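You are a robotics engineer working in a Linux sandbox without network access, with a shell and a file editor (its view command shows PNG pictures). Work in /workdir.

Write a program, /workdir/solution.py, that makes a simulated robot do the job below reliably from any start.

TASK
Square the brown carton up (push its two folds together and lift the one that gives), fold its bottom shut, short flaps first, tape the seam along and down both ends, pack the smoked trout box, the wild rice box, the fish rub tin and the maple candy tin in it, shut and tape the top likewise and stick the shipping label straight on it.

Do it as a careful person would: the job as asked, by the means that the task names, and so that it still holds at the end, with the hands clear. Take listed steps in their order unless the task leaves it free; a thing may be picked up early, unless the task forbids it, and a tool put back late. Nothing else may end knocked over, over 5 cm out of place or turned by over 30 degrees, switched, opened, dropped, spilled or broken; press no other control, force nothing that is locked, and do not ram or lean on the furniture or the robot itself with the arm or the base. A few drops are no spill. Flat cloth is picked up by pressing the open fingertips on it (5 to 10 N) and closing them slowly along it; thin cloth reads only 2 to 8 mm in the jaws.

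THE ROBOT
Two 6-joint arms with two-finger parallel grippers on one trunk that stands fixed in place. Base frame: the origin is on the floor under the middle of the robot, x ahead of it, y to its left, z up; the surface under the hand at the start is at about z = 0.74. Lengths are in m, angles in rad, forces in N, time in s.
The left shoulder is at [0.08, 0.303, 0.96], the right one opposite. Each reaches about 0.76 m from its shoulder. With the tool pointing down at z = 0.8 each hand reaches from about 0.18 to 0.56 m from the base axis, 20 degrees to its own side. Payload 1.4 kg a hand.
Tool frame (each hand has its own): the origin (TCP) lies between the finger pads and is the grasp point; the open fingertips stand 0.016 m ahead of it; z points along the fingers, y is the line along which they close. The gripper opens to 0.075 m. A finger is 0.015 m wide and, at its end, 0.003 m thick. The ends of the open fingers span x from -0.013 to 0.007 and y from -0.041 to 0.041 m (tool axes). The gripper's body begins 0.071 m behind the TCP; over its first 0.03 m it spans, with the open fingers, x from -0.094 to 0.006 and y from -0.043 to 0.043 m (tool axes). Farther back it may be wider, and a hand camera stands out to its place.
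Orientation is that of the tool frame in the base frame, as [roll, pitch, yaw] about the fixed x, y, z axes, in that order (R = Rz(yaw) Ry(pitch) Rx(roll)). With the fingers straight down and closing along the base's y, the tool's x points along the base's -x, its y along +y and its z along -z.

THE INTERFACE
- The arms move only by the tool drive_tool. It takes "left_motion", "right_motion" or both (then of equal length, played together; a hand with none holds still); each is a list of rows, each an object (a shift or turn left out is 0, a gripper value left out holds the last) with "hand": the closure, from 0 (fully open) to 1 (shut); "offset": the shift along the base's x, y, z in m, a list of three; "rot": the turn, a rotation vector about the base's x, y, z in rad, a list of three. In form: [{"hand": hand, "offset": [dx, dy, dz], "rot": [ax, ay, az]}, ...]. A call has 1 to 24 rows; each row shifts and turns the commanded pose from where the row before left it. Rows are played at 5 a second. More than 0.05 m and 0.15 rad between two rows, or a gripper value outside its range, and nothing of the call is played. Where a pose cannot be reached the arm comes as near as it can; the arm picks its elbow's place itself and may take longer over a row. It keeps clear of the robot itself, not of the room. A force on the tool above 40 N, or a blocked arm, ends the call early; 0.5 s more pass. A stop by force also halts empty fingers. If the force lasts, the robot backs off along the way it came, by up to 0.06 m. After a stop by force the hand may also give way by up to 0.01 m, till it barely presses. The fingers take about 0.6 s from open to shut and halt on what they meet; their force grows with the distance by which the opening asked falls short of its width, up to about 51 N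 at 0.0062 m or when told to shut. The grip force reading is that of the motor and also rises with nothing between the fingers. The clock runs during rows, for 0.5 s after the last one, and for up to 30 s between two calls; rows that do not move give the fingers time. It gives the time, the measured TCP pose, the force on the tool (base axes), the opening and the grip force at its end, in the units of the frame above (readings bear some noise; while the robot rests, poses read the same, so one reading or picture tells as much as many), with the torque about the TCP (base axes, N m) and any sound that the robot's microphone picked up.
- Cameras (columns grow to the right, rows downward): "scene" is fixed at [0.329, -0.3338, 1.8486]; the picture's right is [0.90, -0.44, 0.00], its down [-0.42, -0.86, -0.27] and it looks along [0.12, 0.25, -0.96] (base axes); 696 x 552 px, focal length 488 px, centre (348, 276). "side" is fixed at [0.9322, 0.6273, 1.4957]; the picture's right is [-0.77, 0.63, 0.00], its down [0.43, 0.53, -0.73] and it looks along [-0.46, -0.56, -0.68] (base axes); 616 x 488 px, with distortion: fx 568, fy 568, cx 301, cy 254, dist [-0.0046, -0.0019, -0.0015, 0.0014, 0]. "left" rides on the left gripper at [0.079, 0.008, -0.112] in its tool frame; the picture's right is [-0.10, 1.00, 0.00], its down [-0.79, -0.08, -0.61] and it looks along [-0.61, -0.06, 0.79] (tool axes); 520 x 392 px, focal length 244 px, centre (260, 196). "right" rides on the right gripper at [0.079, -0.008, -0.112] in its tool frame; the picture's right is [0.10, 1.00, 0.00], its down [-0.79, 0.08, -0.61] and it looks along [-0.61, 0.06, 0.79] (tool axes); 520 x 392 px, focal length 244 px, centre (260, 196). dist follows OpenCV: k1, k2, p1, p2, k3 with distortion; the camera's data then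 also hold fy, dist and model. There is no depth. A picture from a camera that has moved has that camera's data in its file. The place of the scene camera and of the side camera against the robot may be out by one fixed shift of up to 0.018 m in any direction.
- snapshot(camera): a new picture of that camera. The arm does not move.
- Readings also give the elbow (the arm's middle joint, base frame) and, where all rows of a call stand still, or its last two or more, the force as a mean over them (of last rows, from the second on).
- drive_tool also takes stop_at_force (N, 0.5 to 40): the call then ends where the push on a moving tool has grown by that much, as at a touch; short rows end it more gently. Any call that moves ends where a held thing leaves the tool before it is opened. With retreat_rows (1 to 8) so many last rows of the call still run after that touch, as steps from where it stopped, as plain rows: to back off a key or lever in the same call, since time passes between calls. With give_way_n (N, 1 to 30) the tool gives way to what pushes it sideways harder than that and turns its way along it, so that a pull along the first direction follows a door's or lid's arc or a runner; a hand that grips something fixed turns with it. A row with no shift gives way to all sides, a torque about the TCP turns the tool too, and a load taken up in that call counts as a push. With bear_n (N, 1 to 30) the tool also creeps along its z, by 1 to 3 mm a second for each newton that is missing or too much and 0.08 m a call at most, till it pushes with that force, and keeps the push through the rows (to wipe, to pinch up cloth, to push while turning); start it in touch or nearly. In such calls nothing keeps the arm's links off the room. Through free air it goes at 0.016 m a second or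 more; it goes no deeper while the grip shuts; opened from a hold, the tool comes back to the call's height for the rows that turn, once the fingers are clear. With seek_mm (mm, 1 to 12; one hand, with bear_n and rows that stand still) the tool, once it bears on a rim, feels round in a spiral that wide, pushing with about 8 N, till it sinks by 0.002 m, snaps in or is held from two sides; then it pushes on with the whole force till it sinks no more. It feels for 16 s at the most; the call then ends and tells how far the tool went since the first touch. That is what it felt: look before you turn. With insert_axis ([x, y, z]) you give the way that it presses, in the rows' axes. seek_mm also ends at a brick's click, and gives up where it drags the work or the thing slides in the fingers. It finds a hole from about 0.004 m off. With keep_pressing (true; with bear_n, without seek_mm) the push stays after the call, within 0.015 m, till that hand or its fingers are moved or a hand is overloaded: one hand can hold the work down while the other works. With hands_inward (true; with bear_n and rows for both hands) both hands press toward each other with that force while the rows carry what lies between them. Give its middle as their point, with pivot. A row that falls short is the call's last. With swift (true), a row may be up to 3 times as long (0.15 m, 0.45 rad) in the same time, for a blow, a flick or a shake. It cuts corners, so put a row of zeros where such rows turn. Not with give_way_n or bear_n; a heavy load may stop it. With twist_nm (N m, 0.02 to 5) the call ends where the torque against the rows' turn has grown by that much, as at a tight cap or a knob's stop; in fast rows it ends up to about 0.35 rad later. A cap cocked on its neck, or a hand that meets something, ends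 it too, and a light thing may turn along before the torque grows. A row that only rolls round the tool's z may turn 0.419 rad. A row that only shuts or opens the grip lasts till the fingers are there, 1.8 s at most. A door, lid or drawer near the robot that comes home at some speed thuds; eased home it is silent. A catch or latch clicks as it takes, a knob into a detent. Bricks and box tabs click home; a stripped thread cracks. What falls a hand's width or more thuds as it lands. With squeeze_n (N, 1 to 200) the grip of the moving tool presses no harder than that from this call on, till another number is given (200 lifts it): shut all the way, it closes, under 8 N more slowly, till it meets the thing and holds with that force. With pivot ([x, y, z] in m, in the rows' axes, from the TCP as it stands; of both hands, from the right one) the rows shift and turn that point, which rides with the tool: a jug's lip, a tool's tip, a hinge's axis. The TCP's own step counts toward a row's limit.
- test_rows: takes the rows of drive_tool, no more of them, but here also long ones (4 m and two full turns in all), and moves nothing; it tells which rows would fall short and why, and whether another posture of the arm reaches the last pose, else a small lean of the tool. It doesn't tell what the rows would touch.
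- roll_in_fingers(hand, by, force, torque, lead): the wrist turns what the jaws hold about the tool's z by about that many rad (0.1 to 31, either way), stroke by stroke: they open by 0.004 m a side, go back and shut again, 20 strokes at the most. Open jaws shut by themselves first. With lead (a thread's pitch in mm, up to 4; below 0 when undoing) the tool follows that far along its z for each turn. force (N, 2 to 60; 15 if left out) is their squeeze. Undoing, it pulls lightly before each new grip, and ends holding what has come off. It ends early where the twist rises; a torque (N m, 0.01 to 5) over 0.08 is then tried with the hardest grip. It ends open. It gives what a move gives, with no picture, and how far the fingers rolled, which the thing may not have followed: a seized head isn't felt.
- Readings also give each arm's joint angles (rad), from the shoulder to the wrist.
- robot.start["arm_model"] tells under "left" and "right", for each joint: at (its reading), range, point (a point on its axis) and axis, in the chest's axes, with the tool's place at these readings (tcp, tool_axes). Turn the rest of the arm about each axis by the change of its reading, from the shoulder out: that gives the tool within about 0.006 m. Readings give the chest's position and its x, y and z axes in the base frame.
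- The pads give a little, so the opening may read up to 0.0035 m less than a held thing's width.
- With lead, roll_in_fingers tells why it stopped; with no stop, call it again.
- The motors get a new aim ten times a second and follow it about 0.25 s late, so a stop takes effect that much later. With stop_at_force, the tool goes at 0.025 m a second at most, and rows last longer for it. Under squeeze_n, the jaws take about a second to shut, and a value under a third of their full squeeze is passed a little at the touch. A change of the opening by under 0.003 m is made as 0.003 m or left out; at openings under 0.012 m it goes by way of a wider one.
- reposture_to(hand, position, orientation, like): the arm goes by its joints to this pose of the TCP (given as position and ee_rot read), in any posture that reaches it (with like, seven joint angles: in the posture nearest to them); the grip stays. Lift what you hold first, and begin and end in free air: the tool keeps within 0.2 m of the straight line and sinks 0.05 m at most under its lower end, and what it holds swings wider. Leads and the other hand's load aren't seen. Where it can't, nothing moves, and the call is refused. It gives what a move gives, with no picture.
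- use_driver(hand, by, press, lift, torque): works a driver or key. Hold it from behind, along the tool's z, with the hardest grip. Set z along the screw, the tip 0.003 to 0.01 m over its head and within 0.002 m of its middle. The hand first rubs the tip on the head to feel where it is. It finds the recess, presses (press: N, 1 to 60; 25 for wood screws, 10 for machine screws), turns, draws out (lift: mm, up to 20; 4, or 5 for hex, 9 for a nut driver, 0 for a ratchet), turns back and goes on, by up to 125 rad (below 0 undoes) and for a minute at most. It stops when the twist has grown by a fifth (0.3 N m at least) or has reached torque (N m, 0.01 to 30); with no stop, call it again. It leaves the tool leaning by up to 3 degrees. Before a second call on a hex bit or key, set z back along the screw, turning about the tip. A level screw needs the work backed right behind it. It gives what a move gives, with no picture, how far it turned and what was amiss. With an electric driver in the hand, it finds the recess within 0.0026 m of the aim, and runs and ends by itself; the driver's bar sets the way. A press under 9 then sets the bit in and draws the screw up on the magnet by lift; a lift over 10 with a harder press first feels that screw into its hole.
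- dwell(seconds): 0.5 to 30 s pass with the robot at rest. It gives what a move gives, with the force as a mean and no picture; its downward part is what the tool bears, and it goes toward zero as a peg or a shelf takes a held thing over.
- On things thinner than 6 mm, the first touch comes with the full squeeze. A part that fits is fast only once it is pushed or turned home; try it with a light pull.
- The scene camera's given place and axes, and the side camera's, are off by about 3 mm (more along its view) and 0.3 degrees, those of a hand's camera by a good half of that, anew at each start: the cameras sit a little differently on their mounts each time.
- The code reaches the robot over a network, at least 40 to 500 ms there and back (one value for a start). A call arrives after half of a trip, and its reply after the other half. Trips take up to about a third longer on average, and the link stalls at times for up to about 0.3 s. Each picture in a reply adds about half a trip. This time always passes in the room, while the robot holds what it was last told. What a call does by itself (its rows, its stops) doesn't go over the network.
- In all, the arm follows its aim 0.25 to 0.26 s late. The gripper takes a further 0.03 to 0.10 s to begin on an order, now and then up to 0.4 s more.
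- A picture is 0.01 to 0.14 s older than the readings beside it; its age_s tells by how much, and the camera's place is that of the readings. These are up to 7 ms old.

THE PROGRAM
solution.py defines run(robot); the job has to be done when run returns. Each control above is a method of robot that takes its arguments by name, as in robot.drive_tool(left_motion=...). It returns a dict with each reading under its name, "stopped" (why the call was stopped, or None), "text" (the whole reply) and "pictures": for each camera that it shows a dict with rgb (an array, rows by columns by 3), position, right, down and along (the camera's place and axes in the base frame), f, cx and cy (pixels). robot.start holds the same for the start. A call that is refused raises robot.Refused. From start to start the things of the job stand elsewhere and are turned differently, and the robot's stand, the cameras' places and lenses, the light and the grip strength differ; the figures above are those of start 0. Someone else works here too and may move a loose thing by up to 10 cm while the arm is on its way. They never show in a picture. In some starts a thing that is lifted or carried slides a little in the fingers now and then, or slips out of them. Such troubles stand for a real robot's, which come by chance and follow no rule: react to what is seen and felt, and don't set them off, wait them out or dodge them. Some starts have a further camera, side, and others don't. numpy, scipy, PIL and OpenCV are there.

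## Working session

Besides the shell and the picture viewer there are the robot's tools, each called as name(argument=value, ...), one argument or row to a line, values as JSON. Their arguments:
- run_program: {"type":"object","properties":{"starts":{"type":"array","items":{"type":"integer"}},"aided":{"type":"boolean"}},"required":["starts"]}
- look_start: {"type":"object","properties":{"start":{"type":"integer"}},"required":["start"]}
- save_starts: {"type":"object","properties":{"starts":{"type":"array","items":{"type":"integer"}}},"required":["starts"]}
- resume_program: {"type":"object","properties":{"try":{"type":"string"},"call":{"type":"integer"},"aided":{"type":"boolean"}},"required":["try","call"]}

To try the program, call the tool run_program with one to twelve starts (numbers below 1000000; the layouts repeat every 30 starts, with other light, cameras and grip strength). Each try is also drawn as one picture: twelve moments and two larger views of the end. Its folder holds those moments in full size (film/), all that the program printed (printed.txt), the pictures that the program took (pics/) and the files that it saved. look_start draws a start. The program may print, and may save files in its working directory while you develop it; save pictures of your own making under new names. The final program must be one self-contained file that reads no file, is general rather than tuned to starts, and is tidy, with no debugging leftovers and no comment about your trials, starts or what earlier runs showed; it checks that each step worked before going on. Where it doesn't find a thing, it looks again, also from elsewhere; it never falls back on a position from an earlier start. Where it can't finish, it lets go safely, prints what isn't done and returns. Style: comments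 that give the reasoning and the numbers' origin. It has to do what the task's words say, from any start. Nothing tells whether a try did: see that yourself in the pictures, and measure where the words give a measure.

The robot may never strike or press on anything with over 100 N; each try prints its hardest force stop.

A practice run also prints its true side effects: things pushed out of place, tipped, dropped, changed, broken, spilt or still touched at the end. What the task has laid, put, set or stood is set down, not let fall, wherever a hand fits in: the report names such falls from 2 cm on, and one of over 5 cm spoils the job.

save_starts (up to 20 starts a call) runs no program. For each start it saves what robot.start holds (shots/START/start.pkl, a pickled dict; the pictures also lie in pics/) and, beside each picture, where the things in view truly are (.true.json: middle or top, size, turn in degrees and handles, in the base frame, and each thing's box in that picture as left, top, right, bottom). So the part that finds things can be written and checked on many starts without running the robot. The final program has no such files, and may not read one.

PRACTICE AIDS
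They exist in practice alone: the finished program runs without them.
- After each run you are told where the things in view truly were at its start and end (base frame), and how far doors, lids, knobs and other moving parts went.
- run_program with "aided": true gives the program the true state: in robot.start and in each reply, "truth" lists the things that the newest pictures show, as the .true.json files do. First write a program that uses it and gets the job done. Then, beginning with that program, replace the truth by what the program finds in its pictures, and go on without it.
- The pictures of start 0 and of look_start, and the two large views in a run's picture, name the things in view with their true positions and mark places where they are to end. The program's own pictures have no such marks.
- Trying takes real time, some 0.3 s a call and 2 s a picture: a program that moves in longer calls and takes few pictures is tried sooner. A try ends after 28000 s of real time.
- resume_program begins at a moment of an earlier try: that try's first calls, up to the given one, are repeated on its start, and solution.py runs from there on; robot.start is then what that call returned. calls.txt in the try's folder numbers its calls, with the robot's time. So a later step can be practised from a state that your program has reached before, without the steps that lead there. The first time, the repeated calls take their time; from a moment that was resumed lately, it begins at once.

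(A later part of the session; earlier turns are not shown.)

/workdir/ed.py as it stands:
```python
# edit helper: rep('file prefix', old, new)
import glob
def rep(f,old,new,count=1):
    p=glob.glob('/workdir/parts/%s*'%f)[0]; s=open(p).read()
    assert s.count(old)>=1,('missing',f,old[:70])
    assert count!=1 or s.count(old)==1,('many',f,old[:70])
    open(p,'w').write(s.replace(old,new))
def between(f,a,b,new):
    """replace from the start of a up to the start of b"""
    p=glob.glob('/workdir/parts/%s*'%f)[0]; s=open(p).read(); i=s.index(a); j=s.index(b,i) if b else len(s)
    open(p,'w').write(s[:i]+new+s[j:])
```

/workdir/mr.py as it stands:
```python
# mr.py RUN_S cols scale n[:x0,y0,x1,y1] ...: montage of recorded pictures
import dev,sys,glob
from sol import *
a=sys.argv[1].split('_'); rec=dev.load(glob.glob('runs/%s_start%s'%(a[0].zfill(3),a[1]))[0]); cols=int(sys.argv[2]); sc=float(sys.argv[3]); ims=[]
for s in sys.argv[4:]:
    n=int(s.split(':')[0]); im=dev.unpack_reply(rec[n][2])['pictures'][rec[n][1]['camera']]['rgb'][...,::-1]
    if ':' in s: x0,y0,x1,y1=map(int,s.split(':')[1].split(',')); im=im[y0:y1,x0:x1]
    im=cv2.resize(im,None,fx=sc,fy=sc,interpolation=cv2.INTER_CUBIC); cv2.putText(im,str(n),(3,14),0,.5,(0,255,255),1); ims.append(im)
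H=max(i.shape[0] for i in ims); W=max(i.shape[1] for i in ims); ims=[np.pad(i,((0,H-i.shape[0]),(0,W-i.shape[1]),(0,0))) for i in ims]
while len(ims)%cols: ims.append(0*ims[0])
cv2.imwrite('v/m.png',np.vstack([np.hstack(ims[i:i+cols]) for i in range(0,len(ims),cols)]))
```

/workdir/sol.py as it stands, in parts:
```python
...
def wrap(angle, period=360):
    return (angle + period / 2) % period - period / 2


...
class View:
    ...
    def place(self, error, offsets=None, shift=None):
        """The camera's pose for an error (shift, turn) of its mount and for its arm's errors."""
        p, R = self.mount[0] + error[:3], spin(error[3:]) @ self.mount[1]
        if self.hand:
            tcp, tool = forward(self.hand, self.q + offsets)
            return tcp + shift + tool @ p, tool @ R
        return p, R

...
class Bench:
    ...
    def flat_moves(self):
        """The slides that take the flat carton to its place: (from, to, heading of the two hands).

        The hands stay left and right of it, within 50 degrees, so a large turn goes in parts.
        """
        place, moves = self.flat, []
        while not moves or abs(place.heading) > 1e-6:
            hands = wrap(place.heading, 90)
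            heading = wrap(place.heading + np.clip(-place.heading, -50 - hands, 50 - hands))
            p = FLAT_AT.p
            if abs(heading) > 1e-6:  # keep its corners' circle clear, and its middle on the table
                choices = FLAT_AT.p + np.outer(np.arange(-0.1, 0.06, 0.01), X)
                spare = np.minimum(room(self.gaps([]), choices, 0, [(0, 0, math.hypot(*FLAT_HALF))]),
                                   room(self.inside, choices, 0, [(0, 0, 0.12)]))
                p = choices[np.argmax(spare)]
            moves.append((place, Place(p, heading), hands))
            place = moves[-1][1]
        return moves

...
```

```bash
cd /workdir; ./st 120_202 2 | grep "=\|slide\|flat:" | cut -c1-120 | head -70; for s in 189 191 192; do echo "-- $s"; grep "^==\|is_taped [FT]\|still_there False\|heard\|gun_seat None" runs/120_start$s/log.txt | cut -c1-130; cat runs/120_start$s/printed.txt | head -5; done
```

```text
67 = spot_flat 405,119 h-84.4 
69 flat:1515 L[-1,2,-1 r1] R[1,1,4 r1] 
70 flat:1516 L[1,2,0 r1] R[0,1,4 r0] 
73 = share still_there 0.001
73 = still_there True 
74 flat:1519 L[2,0,1 r1] R[2,-1,-1 r1] 
75 flat:1521 L[31,37,2 r12] R[-7,-4,-1 r2] 
76 flat:1522 L[-1,8,-3 r1] R[-7,-6,-10 r2] 
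77 flat:1523 L[1,2,-1 r0] R[1,-4,-5 r1] 
79 flat:1528 L[-1,1,-2 r0] R[0,-1,0 r1] 
80 = spot_flat 363,34 h-50.2 
82 flat:1515 L[0,1,-1 r0] R[0,0,2 r0] 
83 flat:1516 L[0,1,1 r0] R[1,1,2 r1] 
85 = share still_there 0.001
85 = still_there True 
86 flat:1519 L[-9,9,1 r3] R[-7,9,-1 r2] 
87 flat:1521 L[11,26,2 r7] R[-12,-1,-1 r3] 
88 flat:1522 L[1,8,-2 r1] R[-4,-1,-7 r1] 
89 flat:1523 L[0,5,-1 r0] R[0,-3,-7 r1] 
91 flat:1528 L[-2,1,-1 r0] R[-1,-1,-1 r0] 
92 = spot_flat 356,34 h-48.2 
94 flat:1515 L[-1,1,0 r0] R[0,1,3 r1] 
95 flat:1516 L[-3,0,0 r0] R[2,2,3 r1] 
98 = share still_there 0.001
98 = still_there True 
99 flat:1519 L[-3,4,1 r1] R[-3,2,0 r0] 
100 flat:1521 L[9,24,2 r5] R[-13,-2,-1 r3] 
101 flat:1522 L[2,6,0 r1] R[-6,-3,-10 r2] 
102 flat:1523 L[1,5,-1 r0] R[2,-3,-10 r1] 
104 flat:1528 L[-1,2,-1 r0] R[0,1,-2 r1] 
105 = spot_flat 355,32 h-47.0 
107 flat:1515 L[-1,0,1 r0] R[2,1,0 r1] 
108 flat:1516 L[-1,1,1 r0] R[-1,1,2 r1] 
110 = share still_there 0.000
110 = still_there True 
111 flat:1519 L[-12,10,1 r3] R[-10,10,0 r2] 
112 flat:1521 L[-4,28,2 r6] R[-21,6,-1 r4] 
113 flat:1522 L[-5,9,-3 r2] R[-4,-6,-8 r1] 
114 flat:1523 L[0,5,0 r1] R[1,-5,-7 r1] 
116 flat:1528 L[-1,1,-1 r0] R[-2,0,-1 r1] 
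117 = spot_flat 347,38 h-46.0 
119 flat:1515 L[-1,0,1 r1] R[1,2,2 r1] 
120 flat:1516 L[-2,1,-1 r0] R[1,1,2 r1] 
122 = share still_there 0.001
122 = still_there True 
123 flat:1519 L[-8,9,1 r3] R[-8,7,1 r2] 
124 flat:1521 L[-9,31,2 r8] R[-24,7,0 r5] 
125 flat:1522 L[-6,9,-2 r2] R[0,-1,3 r0] 
126 flat:1523 L[-2,6,-1 r1] R[0,-3,-5 r1] 
128 flat:1528 L[-1,1,0 r0] R[-1,0,-1 r1] 
129 = spot_flat 340,40 h-45.2 
131 flat:1515 L[0,2,0 r0] R[-2,1,3 r1] 
132 flat:1516 L[-4,1,0 r0] R[0,3,2 r1] 
135 = share still_there 0.000
135 = still_there True 
136 flat:1519 L[-11,7,2 r3] R[-5,5,1 r1] 
137 flat:1521 L[-19,30,2 r8] R[-26,12,-1 r5] 
138 flat:1522 L[-7,10,-3 r2] R[-4,-4,-7 r1] 
139 flat:1523 L[0,5,0 r1] R[0,-4,-4 r1] 
141 flat:1528 L[-1,2,-1 r0] R[-1,0,1 r0] 
142 = spot_flat 337,35 h-44.0 
144 flat:1515 L[-2,0,2 r0] R[0,-1,0 r0] 
145 flat:1516 L[-3,1,1 r0] R[-3,1,1 r0] 
148 = share still_there 0.000
148 = still_there True 
151 flat:1519 L[1,0,0 r0] R[7,2,4 r1] 
152 flat:1521 L[11,-10,0 r3] R[-2,-4,0 r1] 
153 flat:1522 L[-5,2,-9 r1] R[-5,0,-4 r1] 
154 flat:1523 L[-3,1,-5 r1] R[-1,0,-2 r1] 
== 154 FAILED the flat carton could not be slid into place @perform:2443 up:1621 place_flat:1533
-- 189
== 0 lay the tape gun ready (call 44, 104 s)
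== 1 make room (call 73, 158 s)
== 2 square the carton up (call 104, 213 s)
== 3 stand it bottom up (call 138, 284 s)
== 4 fold its bottom shut (call 158, 315 s)
== 5 tape its bottom (call 222, 439 s)
252 493s lay_tape:2074 L[-1,-1,8 r1 w56.5] D98 R[-3,1,-7 r2 w21.7] D80  B[90 94 90 90] T[0 - - 2] G 438,-274,1107 y134 t88 heard: 
255 498s lay_tape:2074 L[-1,-1,8 r1 w56.5] D98 R[-4,1,-6 r2 w21.7]  B[90 94 90 90] G 437,-275,1121 y128 t88 heard: rip
258 502s lay_tape:2074 L[-1,0,8 r1 w56.5] D98 R[-3,1,-8 r2 w21.7] D80  B[90 94 90 90] G 437,-275,1131 y134 t88 heard: rip
261 507s lay_tape:2074 L[-1,0,8 r1 w56.5] D98 R[-3,1,-7 r2 w21.7]  B[90 94 90 90] G 436,-275,1145 y126 t88 heard: rip
263 510s lay_tape:2077 R[1,5,1 r2 w21.7]  B[90 94 90 90] T[0 - - 2] G 440,-244,1171 y-77 t91 heard: rip
267 516s lay_tape:2081 R[0,-4,-5 r1 w21.7]  B[90 94 90 90] T[0 - - 2] G 451,-153,1170 y-100 t89 heard: rip
268 518s lay_tape:2081 R[-2,-4,-5 r1 w21.7]  B[90 94 90 90] T[0 - - 2] G 453,-122,1170 y-101 t89 heard: rip
271 528s lay_tape:2087 R[0,-1,-7 r1 w21.7]  B[90 94 90 90] T[0 - - 2] G 469,17,1152 y-97 t89 heard: rip, rip
272 531s lay_tape:2089 R[1,0,-2 r3 w21.7]  B[90 94 90 90] T[0 - - 2] G 485,165,1106 y-96 t90 heard: rip, rip
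282 547s lay_tape:2101 R[1,-10,-10 r3 w21.7]  B[90 94 90 90] G 490,240,976 y-96 t91 heard: rip
283 549s lay_tape:2102 R[0,-12,5 r2 w21.7]  B[90 94 90 90] G 490,238,955 y-97 t91 heard: rip
289 563s lay_tape:2108 R[-5,-13,10 r3 w21.7]  B[90 94 90 90] T[0 - - 2] G 484,225,1098 y-94 t91 heard: snap
308  = is_taped False 
342 675s lay_tape:2074 L[-1,7,7 r1 w58.2] D94 R[-2,0,-1 r1 w21.7] D82 c 458,-111,871 h-6.7 t90 w92 B[90 94 90 90] G 447,-280,1111 
345 681s lay_tape:2074 L[-1,7,7 r1 w58.2] D95 R[-1,1,-4 r1 w21.9] D82  B[90 94 90 90] T[0 - - 8] G 448,-278,1121 y99 t89 heard: ri
348 687s lay_tape:2074 L[-1,7,7 r1 w58.2] D95 R[-1,0,-2 r2 w21.7] D81  B[90 94 90 90] T[0 - - 8] G 449,-279,1135 y106 t89 heard: r
351 693s lay_tape:2074 L[-1,7,8 r1 w58.2] D95 R[-2,1,-6 r2 w21.9] D82  B[90 94 90 90] T[0 - - 8] G 447,-278,1143 y113 t89 heard: r
356 702s lay_tape:2081 R[-1,0,-3 r0 w21.7]  B[90 94 90 90] T[0 - - 8] G 458,-176,1170 y-97 t90 heard: rip
357 703s lay_tape:2081 R[0,-3,-3 r1 w21.7]  B[90 94 90 90] T[0 - - 8] G 462,-155,1170 y-97 t90 heard: rip
358 704s lay_tape:2081 R[1,-4,-4 r1 w21.7]  B[90 94 90 90] T[0 - - 8] G 467,-126,1170 y-99 t89 heard: rip
361 714s lay_tape:2087 R[0,-2,-5 r1 w21.7] c 452,-110,871 h-6.7 t90 w92 B[90 94 90 90] G 482,11,1152 y-97 t90 heard: rip
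362 717s lay_tape:2089 R[0,0,-2 r3 w21.7]  B[90 94 90 90] T[0 - - 4] G 499,159,1104 y-96 t91 heard: snap
370 732s lay_tape:2101 R[-1,-13,-3 r1 w21.7] c 452,-114,871 h-7.4 t90 w92 B[90 94 90 90] G 506,233,985 y-97 t91 heard: rip
371 734s lay_tape:2102 R[-3,-15,6 r1 w21.7] c 452,-114,871 h-7.4 t90 w92 B[90 94 90 90] G 505,231,956 y-97 t91 heard: rip
378 749s lay_tape:2108 R[-7,-19,7 r2 w21.7]  B[90 94 90 90] T[0 - - 2] G 500,216,1095 y-96 t91 heard: snap
398  = is_taped False 
431 857s lay_tape:2074 L[-3,3,8 r1 w57.4] D97 R[-3,0,-9 r3 w21.7] D82 c 456,-115,871 h-7.4 t90 w92 B[90 94 90 90] G 430,-282,1105 
434 862s lay_tape:2074 L[-2,3,8 r1 w57.4] D97 R[-2,0,-6 r2 w21.7]  B[90 94 90 90] T[0 - - 5] G 430,-282,1122 y74 t90 heard: rip
437 867s lay_tape:2074 L[-2,3,8 r1 w57.4] D97 R[0,1,-5 r2 w21.7]  B[90 94 90 90] T[0 - - 5] G 431,-282,1135 y68 t91 heard: rip
440 871s lay_tape:2074 L[-2,3,8 r1 w57.4] D97 R[-2,1,-8 r2 w21.7]  B[90 94 90 90] T[0 - - 5] G 429,-281,1144 y83 t90 heard: rip
445 879s lay_tape:2081 R[1,0,-6 r1 w21.7]  B[90 94 90 90] T[0 - - 5] G 445,-178,1170 y-94 t91 heard: rip
446 880s lay_tape:2081 R[1,-2,-6 r2 w21.7]  B[90 94 90 90] T[0 - - 5] G 448,-156,1170 y-95 t91 heard: rip
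447 881s lay_tape:2081 R[0,-4,-7 r2 w21.7]  B[90 94 90 90] T[0 - - 5] G 452,-127,1170 y-95 t91 heard: rip
450 892s lay_tape:2087 R[0,1,-8 r0 w21.7] c 454,-115,871 h-7.4 t90 w92 B[90 94 90 90] G 470,14,1151 y-94 t91 heard: rip, rip
451 895s lay_tape:2089 R[1,6,-5 r6 w21.7]  B[90 94 90 90] T[0 - - 2] G 489,163,1105 y-94 t92 heard: rip, rip
461 912s lay_tape:2101 R[-7,-22,-4 r2 w21.7]  B[90 94 90 90] G 496,218,982 y-99 t91 heard: rip
462 913s lay_tape:2102 R[-7,-23,5 r1 w21.7]  B[90 94 90 90] G 497,217,954 y-99 t91 heard: rip
469 928s lay_tape:2108 R[-14,-36,0 r1 w21.7]  B[90 94 90 90] G 492,194,1086 y-99 t90 heard: snap
488  = is_taped True 
== 6 turn it upright (call 488, 968 s)
== 7 pack the goods (call 506, 1010 s)
== 8 fold its top shut (call 627, 1203 s)
== 9 tape its top (call 690, 1321 s)
716 1368s lay_tape:2069 R[1,-4,-2 r1 w21.7]  G 477,-274,1023 y125 t88 heard: rip
718 1371s lay_tape:2074 L[-2,0,8 r1 w57.0] D96 R[-8,-1,-20 r5 w21.9]  T[90 94 90 90] G 472,-272,1002 y164 t84 heard: rip
721 1376s lay_tape:2074 L[-2,0,8 r1 w57.0] D95 R[-3,-1,-11 r3 w21.7]  G 475,-271,1025 y160 t86 heard: snap, rip, snap, rip
724 1380s lay_tape:2074 L[-2,0,8 r1 w57.0] D95 R[-4,-1,-12 r3 w21.9]  G 474,-271,1036 y162 t85 heard: snap, rip
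727 1385s lay_tape:2074 L[-2,0,8 r1 w57.0] D95 R[-3,-1,-11 r3 w21.9]  G 473,-271,1050 y160 t86 heard: rip
730 1390s lay_tape:2074 L[-2,0,8 r1 w57.0] D95 R[-3,0,-12 r3 w21.9]  G 473,-269,1060 y165 t86 heard: rip
735 1399s lay_tape:2081 R[-2,2,-5 r1 w21.7]  G 465,-163,1091 y-95 t87 heard: rip
736 1401s lay_tape:2081 R[-1,-3,-5 r1 w21.7]  G 463,-143,1091 y-95 t88 heard: rip
737 1402s lay_tape:2081 R[-1,-3,-5 r1 w21.7]  G 462,-114,1091 y-95 t88 heard: rip
740 1412s lay_tape:2087 R[0,0,-7 r1 w21.7]  T[90 94 90 90] G 454,26,1072 y-90 t88 heard: rip, rip
741 1415s lay_tape:2089 R[-1,7,-16 r5 w21.7]  G 443,181,1011 y-87 t89 heard: rip, rip
751 1432s lay_tape:2101 R[6,-11,-7 r2 w21.7]  T[90 94 90 90] G 447,245,898 y-91 t90 heard: rip
752 1433s lay_tape:2102 R[6,-11,-2 r3 w21.7]  T[90 94 90 90] G 450,245,865 y-92 t90 heard: rip, snap, rip
758 1447s lay_tape:2108 R[2,-2,9 r1 w21.7]  G 444,244,1015 y-90 t89 heard: snap
777  = is_taped True 
== 10 stick the label on (call 777, 1488 s)
== 11 put the tape gun back (call 811, 1567 s)
== END 836 1616.3
836 ok
-- 191
== 0 lay the tape gun ready (call 43, 118 s)
== 1 make room (call 62, 163 s)
== 2 square the carton up (call 153, 361 s)
== 3 stand it bottom up (call 188, 446 s)
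== 4 fold its bottom shut (call 207, 484 s)
== 5 tape its bottom (call 272, 633 s)
301 697s lay_tape:2074 L[-3,-2,7 r1 w56.5] D96 R[-2,3,-13 r3 w21.8] c 443,-108,871 h0.5 t90 w92 B[90 94 90 90] G 452,-272,1102 y15
304 704s lay_tape:2074 L[-3,-2,8 r1 w56.5] D96 R[-3,4,-15 r3 w21.8] c 443,-108,871 h0.5 t90 w92 B[90 94 90 90] G 451,-271,1113 y15
307 711s lay_tape:2074 L[-2,-1,8 r1 w56.5] D96 R[-3,4,-16 r3 w21.8]  B[90 94 90 90] G 451,-272,1125 y157 t87 heard: rip
310 718s lay_tape:2074 L[-2,-2,7 r1 w56.5] D96 R[-2,4,-9 r2 w21.8]  B[90 94 90 90] G 450,-272,1144 y143 t88 heard: rip
315 728s lay_tape:2081 R[0,0,-6 r1 w21.8]  B[90 94 90 90] G 448,-170,1170 y-94 t89 heard: rip
316 730s lay_tape:2081 R[0,-4,-6 r1 w21.8]  B[90 94 90 90] G 448,-149,1170 y-93 t89 heard: rip
317 732s lay_tape:2081 R[1,-4,-6 r2 w21.8]  B[90 94 90 90] G 449,-119,1170 y-93 t89 heard: rip
320 743s lay_tape:2087 R[-1,-1,-6 r1 w21.8] c 444,-108,871 h0.3 t90 w92 B[90 94 90 90] G 444,20,1151 y-90 t89 heard: rip, rip
321 746s lay_tape:2089 R[0,0,-2 r2 w21.8]  B[90 94 90 90] G 442,168,1101 y-89 t90 heard: rip, rip
330 764s lay_tape:2101 R[5,-7,-10 r2 w21.8] c 444,-108,871 h0.3 t90 w92 B[90 94 90 90] G 444,243,971 y-91 t89 heard: rip
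331 766s lay_tape:2102 R[4,-9,-2 r2 w21.8] c 444,-109,871 h0.3 t90 w92 B[90 94 90 90] G 444,241,941 y-91 t90 heard: rip
337 782s lay_tape:2108 R[0,-3,5 r1 w21.8]  B[90 94 90 90] G 441,238,1088 y-90 t90 heard: snap
354  = is_taped True 
== 6 turn it upright (call 354, 825 s)
== 7 pack the goods (call 371, 872 s)
== 8 fold its top shut (call 487, 1115 s)
== 9 tape its top (call 547, 1251 s)
573 1307s lay_tape:2074 L[-3,0,8 r1 w59.2] D94 R[-5,0,-20 r4 w21.8]  T[90 95 90 90] G 467,-276,1002 y155 t85 heard: rip
576 1313s lay_tape:2074 L[-3,1,7 r1 w59.2] D94 R[-6,0,-18 r4 w21.8]  G 465,-275,1018 y154 t86 heard: snap, rip, snap, rip
579 1320s lay_tape:2074 L[-3,0,7 r1 w59.2] D94 R[-4,0,-17 r4 w21.8]  G 466,-275,1031 y155 t86 heard: snap, rip
582 1327s lay_tape:2074 L[-3,0,7 r1 w59.2] D94 R[-4,0,-16 r4 w21.8]  G 466,-275,1045 y153 t86 heard: rip
585 1334s lay_tape:2074 L[-3,1,8 r1 w59.2] D94 R[-2,0,-12 r3 w21.8]  G 466,-275,1062 y144 t87 heard: rip
590 1344s lay_tape:2081 R[-1,0,-6 r1 w21.8]  G 459,-167,1091 y-93 t88 heard: rip
591 1346s lay_tape:2081 R[1,-4,-6 r1 w21.8]  G 460,-148,1091 y-93 t89 heard: rip
592 1348s lay_tape:2081 R[0,-3,-6 r1 w21.8]  G 458,-117,1091 y-93 t89 heard: rip
595 1358s lay_tape:2087 R[-1,-1,-6 r1 w21.8]  T[90 95 90 90] G 451,22,1073 y-89 t89 heard: rip, rip
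596 1362s lay_tape:2089 R[0,-1,-3 r2 w21.8]  T[90 95 90 90] G 446,170,1021 y-88 t90 heard: rip, rip
604 1379s lay_tape:2101 R[4,-9,-12 r3 w21.8]  T[90 95 90 90] G 442,244,889 y-89 t90 heard: rip
605 1381s lay_tape:2102 R[5,-9,-5 r3 w21.8]  T[90 95 90 90] G 444,243,858 y-89 t90 heard: rip, snap, rip
611 1397s lay_tape:2108 R[1,-2,4 r2 w21.8]  G 440,242,1008 y-86 t91 heard: snap
629  = is_taped True 
== 10 stick the label on (call 629, 1443 s)
== 11 put the tape gun back (call 659, 1529 s)
== END 677 1562.3
677 ok
-- 192
== 0 lay the tape gun ready (call 44, 120 s)
== 1 make room (call 61, 151 s)
== 2 square the carton up (call 116, 250 s)
== 3 stand it bottom up (call 149, 325 s)
== 4 fold its bottom shut (call 169, 360 s)
== 5 tape its bottom (call 235, 501 s)
283 607s lay_tape:2074 L[-3,-6,7 r1 w56.7] D98 R[-2,-5,1 r2 w21.9] D84  B[90 95 90 90] G 449,-280,1112 y139 t88 heard: rip
286 613s lay_tape:2074 L[-3,-5,7 r1 w56.7] D98 R[-4,-5,-2 r2 w21.9] D86  B[90 95 90 90] G 447,-281,1122 y142 t87 heard: rip
289 620s lay_tape:2074 L[-2,-5,7 r1 w56.7] D98 R[-2,-6,1 r2 w21.9] D84  B[90 95 90 90] G 448,-282,1138 y132 t88 heard: rip
297 637s lay_tape:2081 R[-4,0,-2 r1 w21.9]  B[90 95 90 90] G 449,-171,1170 y-102 t87 heard: rip
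298 638s lay_tape:2081 R[-4,-4,-3 r2 w21.9]  B[90 95 90 90] G 449,-150,1170 y-103 t87 heard: rip
299 640s lay_tape:2081 R[-3,-4,-4 r2 w21.9]  B[90 95 90 90] G 451,-120,1170 y-103 t87 heard: rip
302 651s lay_tape:2087 R[-3,-1,-4 r1 w21.9]  B[90 95 90 90] G 453,19,1152 y-95 t88 heard: rip, rip
303 654s lay_tape:2089 R[-4,3,0 r4 w21.9]  B[90 95 90 90] G 453,170,1104 y-93 t90 heard: rip, rip
313 673s lay_tape:2101 R[2,-13,-7 r4 w21.9]  B[90 95 90 90] G 459,240,974 y-94 t91 heard: rip
314 674s lay_tape:2102 R[1,-14,2 r3 w21.9]  B[90 95 90 90] G 459,238,946 y-94 t92 heard: rip
320 690s lay_tape:2108 R[-3,-4,5 r2 w21.9]  B[90 95 90 90] T[0 - - 2] G 454,240,1087 y-92 t91 heard: snap
340  = is_taped True 
== 6 turn it upright (call 340, 735 s)
== 7 pack the goods (call 359, 781 s)
== 8 fold its top shut (call 496, 1030 s)
== 9 tape its top (call 562, 1165 s)
589 1224s lay_tape:2074 L[-3,-1,8 r1 w57.0] D96 R[1,-3,-4 r2 w21.9] D80  G 469,-277,1020 y129 t88 heard: rip
592 1230s lay_tape:2074 L[-4,0,8 r1 w57.0] D96 R[-1,-2,-6 r2 w21.9] D82  G 468,-276,1030 y138 t87 heard: snap, rip
595 1237s lay_tape:2074 L[-4,0,8 r1 w57.0] D96 R[-1,-2,-10 r3 w21.9] D85  G 468,-276,1040 y143 t87 heard: rip
598 1243s lay_tape:2074 L[-4,0,8 r1 w57.0] D96 R[-1,-2,-7 r2 w21.9] D83  G 467,-276,1056 y139 t87 heard: rip
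601 1250s lay_tape:2074 L[-3,-1,8 r1 w57.0] D96 R[-7,48,3 r15 w21.9]  G 461,-231,1077 y110 t89 heard: rip
606 1261s lay_tape:2081 R[-2,1,-7 r1 w21.9]  G 459,-166,1092 y-97 t87 heard: rip
607 1262s lay_tape:2081 R[0,-3,-7 r1 w21.9]  G 459,-145,1091 y-96 t88 heard: rip
608 1264s lay_tape:2081 R[-1,-4,-8 r1 w21.9]  G 457,-116,1091 y-96 t88 heard: rip
611 1274s lay_tape:2087 R[0,1,-8 r1 w21.9]  T[90 95 90 90] G 450,27,1073 y-90 t88 heard: rip, rip
612 1278s lay_tape:2089 R[-2,4,-8 r5 w21.9]  T[90 95 90 90] G 439,177,1020 y-87 t90 heard: rip, rip
621 1295s lay_tape:2101 R[6,-10,-11 r3 w21.9]  T[90 95 90 90] G 442,244,891 y-90 t90 heard: rip
622 1297s lay_tape:2102 R[5,-10,-4 r3 w21.9]  T[90 95 90 90] G 443,244,861 y-90 t90 heard: rip, snap, rip
628 1312s lay_tape:2108 R[1,-2,6 r1 w21.9]  G 437,245,1011 y-88 t90 heard: snap
647  = is_taped True 
== 10 stick the label on (call 647, 1358 s)
== 11 put the tape gun back (call 676, 1439 s)
== END 699 1490.1
699 ok
```

```bash
cd /workdir; ./py mr.py 120_202 3 0.8 67 73 80 85 110 142 && echo ok; grep -h "spot_flat" runs/11[3579]_start{112,142}/log.txt runs/1*_start{22,52,82}/log.txt 2>/dev/null | cut -c1-70 | head -30; grep -n "PLATE" parts/[12]*
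```

```text
ok
43  = spot_flat 403,119 h-84.1 
61  = spot_flat 403,119 h-84.1 
73  = spot_flat 359,25 h-45.5 
85  = spot_flat 349,32 h-44.5 
97  = spot_flat 421,22 h-3.4 
43  = spot_flat 402,120 h-84.5 
64  = spot_flat 402,120 h-84.5 
76  = spot_flat 350,28 h-45.6 
89  = spot_flat 350,25 h-45.2 
102  = spot_flat 348,26 h-44.8 
114  = spot_flat 421,20 h-2.2 
43  = spot_flat 402,121 h-83.8 T 405,119 h-84
63  = spot_flat 402,121 h-83.8 T 405,119 h-84
76  = spot_flat 358,33 h-48.6 T 363,32 h-49
89  = spot_flat 352,26 h-43.0 T 355,24 h-44
100  = spot_flat 421,23 h-2.6 T 424,21 h-3
parts/10_geometry.py:95:PLATE_EDGE = 0.16  # the plate that bears the arms ends here; it spans y = +-0.45 at z = 0.85
parts/20_motion.py:124:            spare = min(spare, max(x - PLATE_EDGE - 0.015, abs(y) - 0.47, z - over))
```

View /workdir/v/m.png

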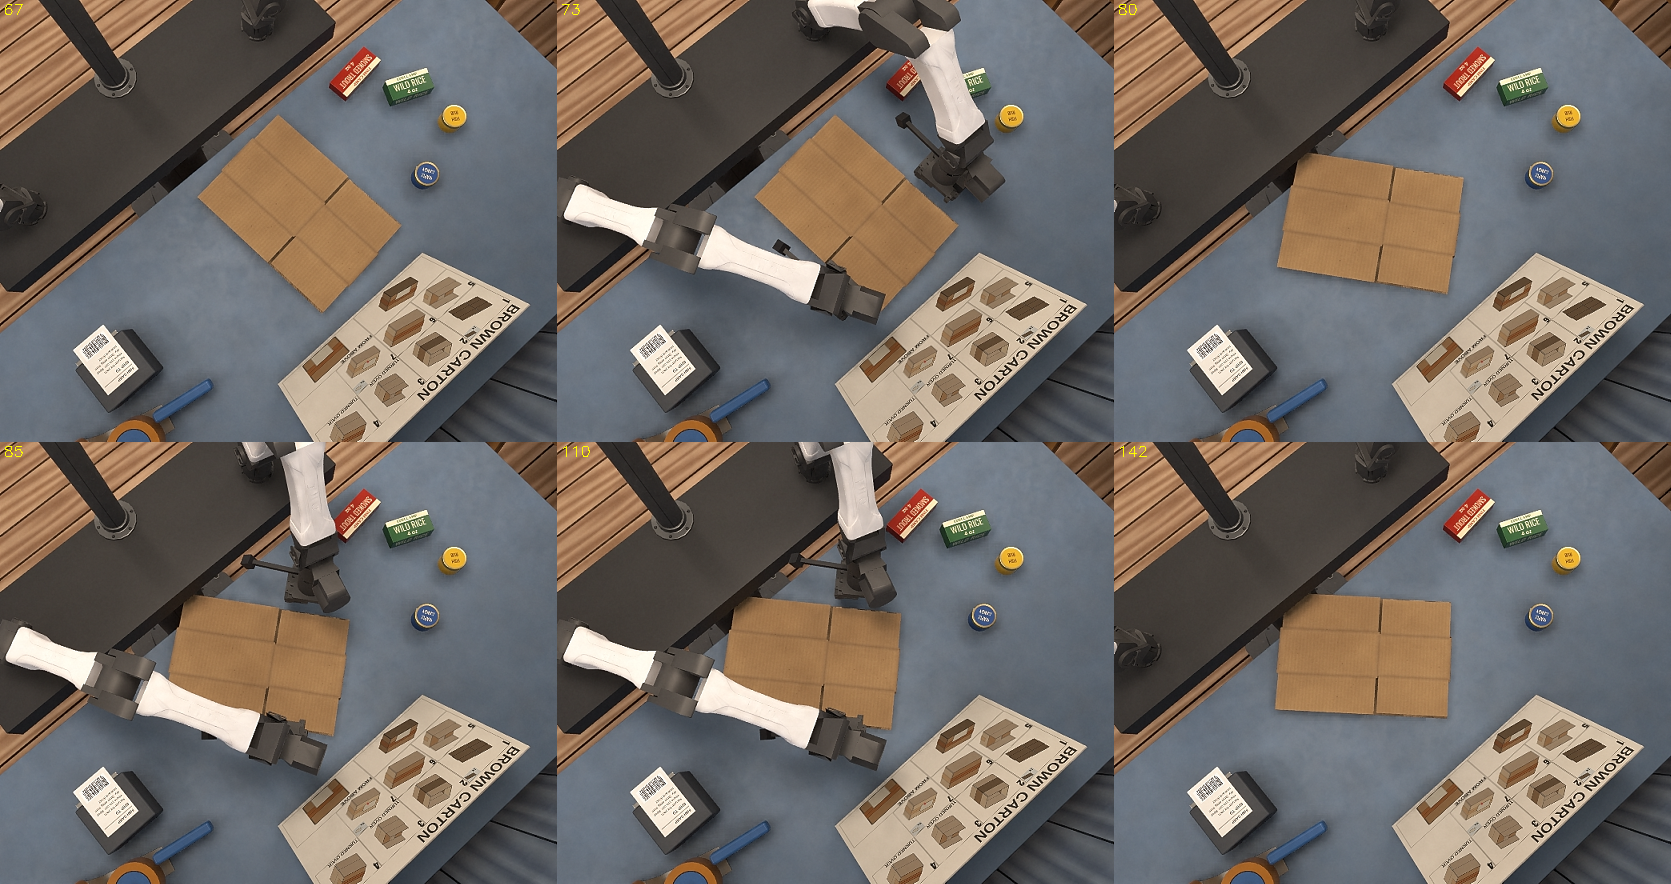

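```bash
cd /workdir; cat > e9.py <<'E'
from ed import *
rep('50','''        The hands stay left and right of it, within 50 degrees, so a large turn goes in parts.
''','''        The hands stay left and right of it, within some 50 degrees, so a large turn goes in parts.
''')
rep('50','''            hands = wrap(place.heading, 90)
''','''            hands = place.heading if abs(place.heading) < 56 else wrap(place.heading, 90)
''')
E
./py e9.py; ./mk; ./lg 120_189 222 250 | cut -c1-150; ./lg 120_189 272 325 | grep -v "lay_tape:21[01]" | cut -c1-150; grep "contrast" runs/120_start189/log.txt
```

```text
222 fold_near_flap:1908 L[-1,-2,-1 r0 w59.7] R[-2,-2,-3 r1] c 448,-108,871 h-5.9 t90 w92 B[89 94 51 51] 
== 5 tape its bottom (call 222, 439 s)
223 see_while_held:1819 R[-1,-1,0 r1] 
224 = fit_carton (447,-108 h-6.6 (54.2 54 95 89.4 3) 0.469) T c 448,-108,871 h-5.9 t90 w92 B[89 - 51 51]
225 hold_seam:1924 L[-6,3,-5 r0 w59.7] c 448,-108,871 h-5.9 t90 w92 B[89 - 51 51] 
228 hold_seam:1926 L[0,1,9 r1 w56.4] D98 c 448,-109,871 h-5.9 t90 w92 
229 = fit_carton (447,-108 h-5.5 () 0.509) T B[90 94 90 90]
230 = spot_gun 564,-301 h-70.5 T -
232 take_gun:1330 R[0,-4,8 r1 w54.8] B[90 94 90 90] G 562,-297,769 y-69 t0 
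235 = share still_there 0.022
235 = still_there True 
236 reach:436 R[-2,0,2 r1 w54.8] B[90 94 90 90] 
238 take_gun:1333 R[0,0,1 r0 w21.7] B[90 94 90 90] G 565,-295,769 y-70 t0 
239 take_gun:1337 R[-3,-1,-4 r1 w21.7] B[90 94 90 90] T[0 - - 2] G 563,-297,898 y-72 t18 
240 = gun_seat ((0.000819 0 0.0053) -0.103) T h -60,-1,3 tilt 0.0
242 fetch_gun:2010 R[-1,-1,-11 r2 w21.7] B[90 94 90 90] T[0 - - 2] G 425,-344,1116 y-95 t90 
243 = gun_seat ((0.00188 0 0.00151) -1.76) T h -59,2,2 tilt -2.1
244 lay_tape:2065 R[-1,-3,-3 r1 w21.7] B[90 94 90 90] T[0 - - 2] G 427,-309,1106 y59 t92 
245 lay_tape:2067 R[-1,-2,-2 r1 w21.7] B[90 94 90 90] T[0 - - 2] G 436,-301,1102 y75 t91 
247 lay_tape:2069 R[0,-2,-2 r1 w21.7] B[90 94 90 90] T[0 - - 2] G 439,-279,1102 y89 t90 
248 lay_tape:2073 R[0,-2,-2 r1 w21.7] B[90 94 90 90] T[0 - - 2] G 439,-279,1102 y88 t90 
249 lay_tape:2074 L[-1,0,8 r1 w56.5] D98 R[-1,1,-10 r2 w21.9] D81 B[90 94 90 90] G 441,-275,1091 y139 t88 
250 lay_tape:2075 L[1,1,9 r1 w56.5] D98 R[0,0,-6 r1 w21.7] B[90 94 90 90] T[0 - - 2] G 441,-276,1097 y113 t89 
272 lay_tape:2089 R[1,0,-2 r3 w21.7] B[90 94 90 90] T[0 - - 2] G 485,165,1106 y-96 t90 heard: rip, rip
273 lay_tape:2090 R[-1,-2,8 r2 w21.7] B[90 94 90 90] T[0 - - 2] G 488,207,1088 y-95 t91 
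274 lay_tape:2092 R[-9,-21,10 r1 w21.7] B[90 94 90 90] T[0 - - 2] G 486,236,1036 y-96 t91 
275 = gun_seat ((0.00232 0 0.00276) -0.794) T h -60,-5,7 tilt -0.7
276 lay_tape:2094 R[-6,-14,2 r1 w21.7] T[0 - -1 2] G 488,244,992 y-96 t91 
277 lay_tape:2096 L[3,0,1 r0] B[90 94 90 90] G 487,244,994 y-96 t91 
280 lay_tape:2099 L[2,-2,7 r1] D98 
291 use_gun:2124 R[-1,-2,-14 r3 w21.7] B[90 94 90 90] T[- - -1 2] G 427,-343,1111 y-96 t89 
292 = gun_seat ((0.00284 0 0.00271) -0.527) T h -60,3,3 tilt -2.0
294 set_down:1362 R[-5,-2,3 r1 w21.7] B[90 94 90 90] T[- - -1 2] G 561,-299,795 y-71 t19 
296 set_down:1365 R[-1,0,4 r1 w21.7] B[90 94 90 90] T[- - -1 2] G 563,-294,772 y-70 t1 
297 set_down:1370 R[0,-1,3 r0 w21.7] B[90 94 90 90] T[- - -1 2] G 561,-295,769 y-70 t1 
298 set_down:1370 R[0,-1,2 r0 w54.8] B[90 94 90 90] T[- - -1 2] G 561,-295,769 y-70 t0 
299 set_down:1371 R[-1,-2,-3 r1 w54.8] 
301 tape_seam:2162 L[0,-1,-2 r0] R[1,-3,0 r0 w54.8] G - 
302 = fit_carton (448,-110 h-6.2 () 0.972) T 
303 = contrast 54 53 56 55 56 56 54 56 56 54 54 53 52
305 is_taped:2150 L[19,-13,1 r6 w75.0] R[-1,1,3 r1 w74.8] c 449,-110,871 h-6.7 t90 w92 B[90 94 90 90] 
306 = contrast 9 23 43 45
307 = contrast 40 39 42 42
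308 is_taped:2152 L[5,-2,6 r2 w75.0] R[-3,-1,-2 r1 w74.8] 
308 = is_taped False 
310 tape_seam:2166 L[1,-2,-1 r0 w75.0] B[90 94 90 90] G - 
311 tape_seam:2160 L[-2,0,-2 r0] 
312 see_while_held:1819 R[1,-1,2 r1 w74.8] 
313 = fit_carton (448,-108 h-7.4 (69.9 80.7 95 93.9 2) 0.969) T 
314 hold_seam:1924 L[-10,3,0 r2 w58.3] c 449,-110,871 h-6.7 t90 w92 B[90 94 90 90] 
317 hold_seam:1926 L[0,8,8 r1 w58.2] D96 B[90 94 90 90] T[0 - -3 8] 
318 = fit_carton (455,-110 h-6.1 () 0.514) T B[90 94 90 90] T[0 - -3 8]
319 = spot_gun 555,-305 h-66.4 T -
321 take_gun:1330 R[0,0,3 r1 w54.8] B[90 94 90 90] G 561,-295,769 y-70 t0 
324 = share still_there 0.027
324 = still_there True 
325 reach:436 R[-1,0,4 r0 w54.8] B[90 94 90 90] 
303  = contrast 54 53 56 55 56 56 54 56 56 54 54 53 52
306  = contrast 9 23 43 45
307  = contrast 40 39 42 42
393  = contrast 55 55 54 54 55 55 55 57 55 56 55 53 53
396  = contrast 9 40 44 41
397  = contrast 46 39 40 43
483  = contrast 52 53 55 54 53 55 56 56 56 57 55 55 53
486  = contrast 24 46 45 43
487  = contrast 38 37 40 39
772  = contrast 55 56 56 55 56 57 55 56 56 51 51 49 49
775  = contrast 46 46 41 46
776  = contrast 48 47 49 48
```

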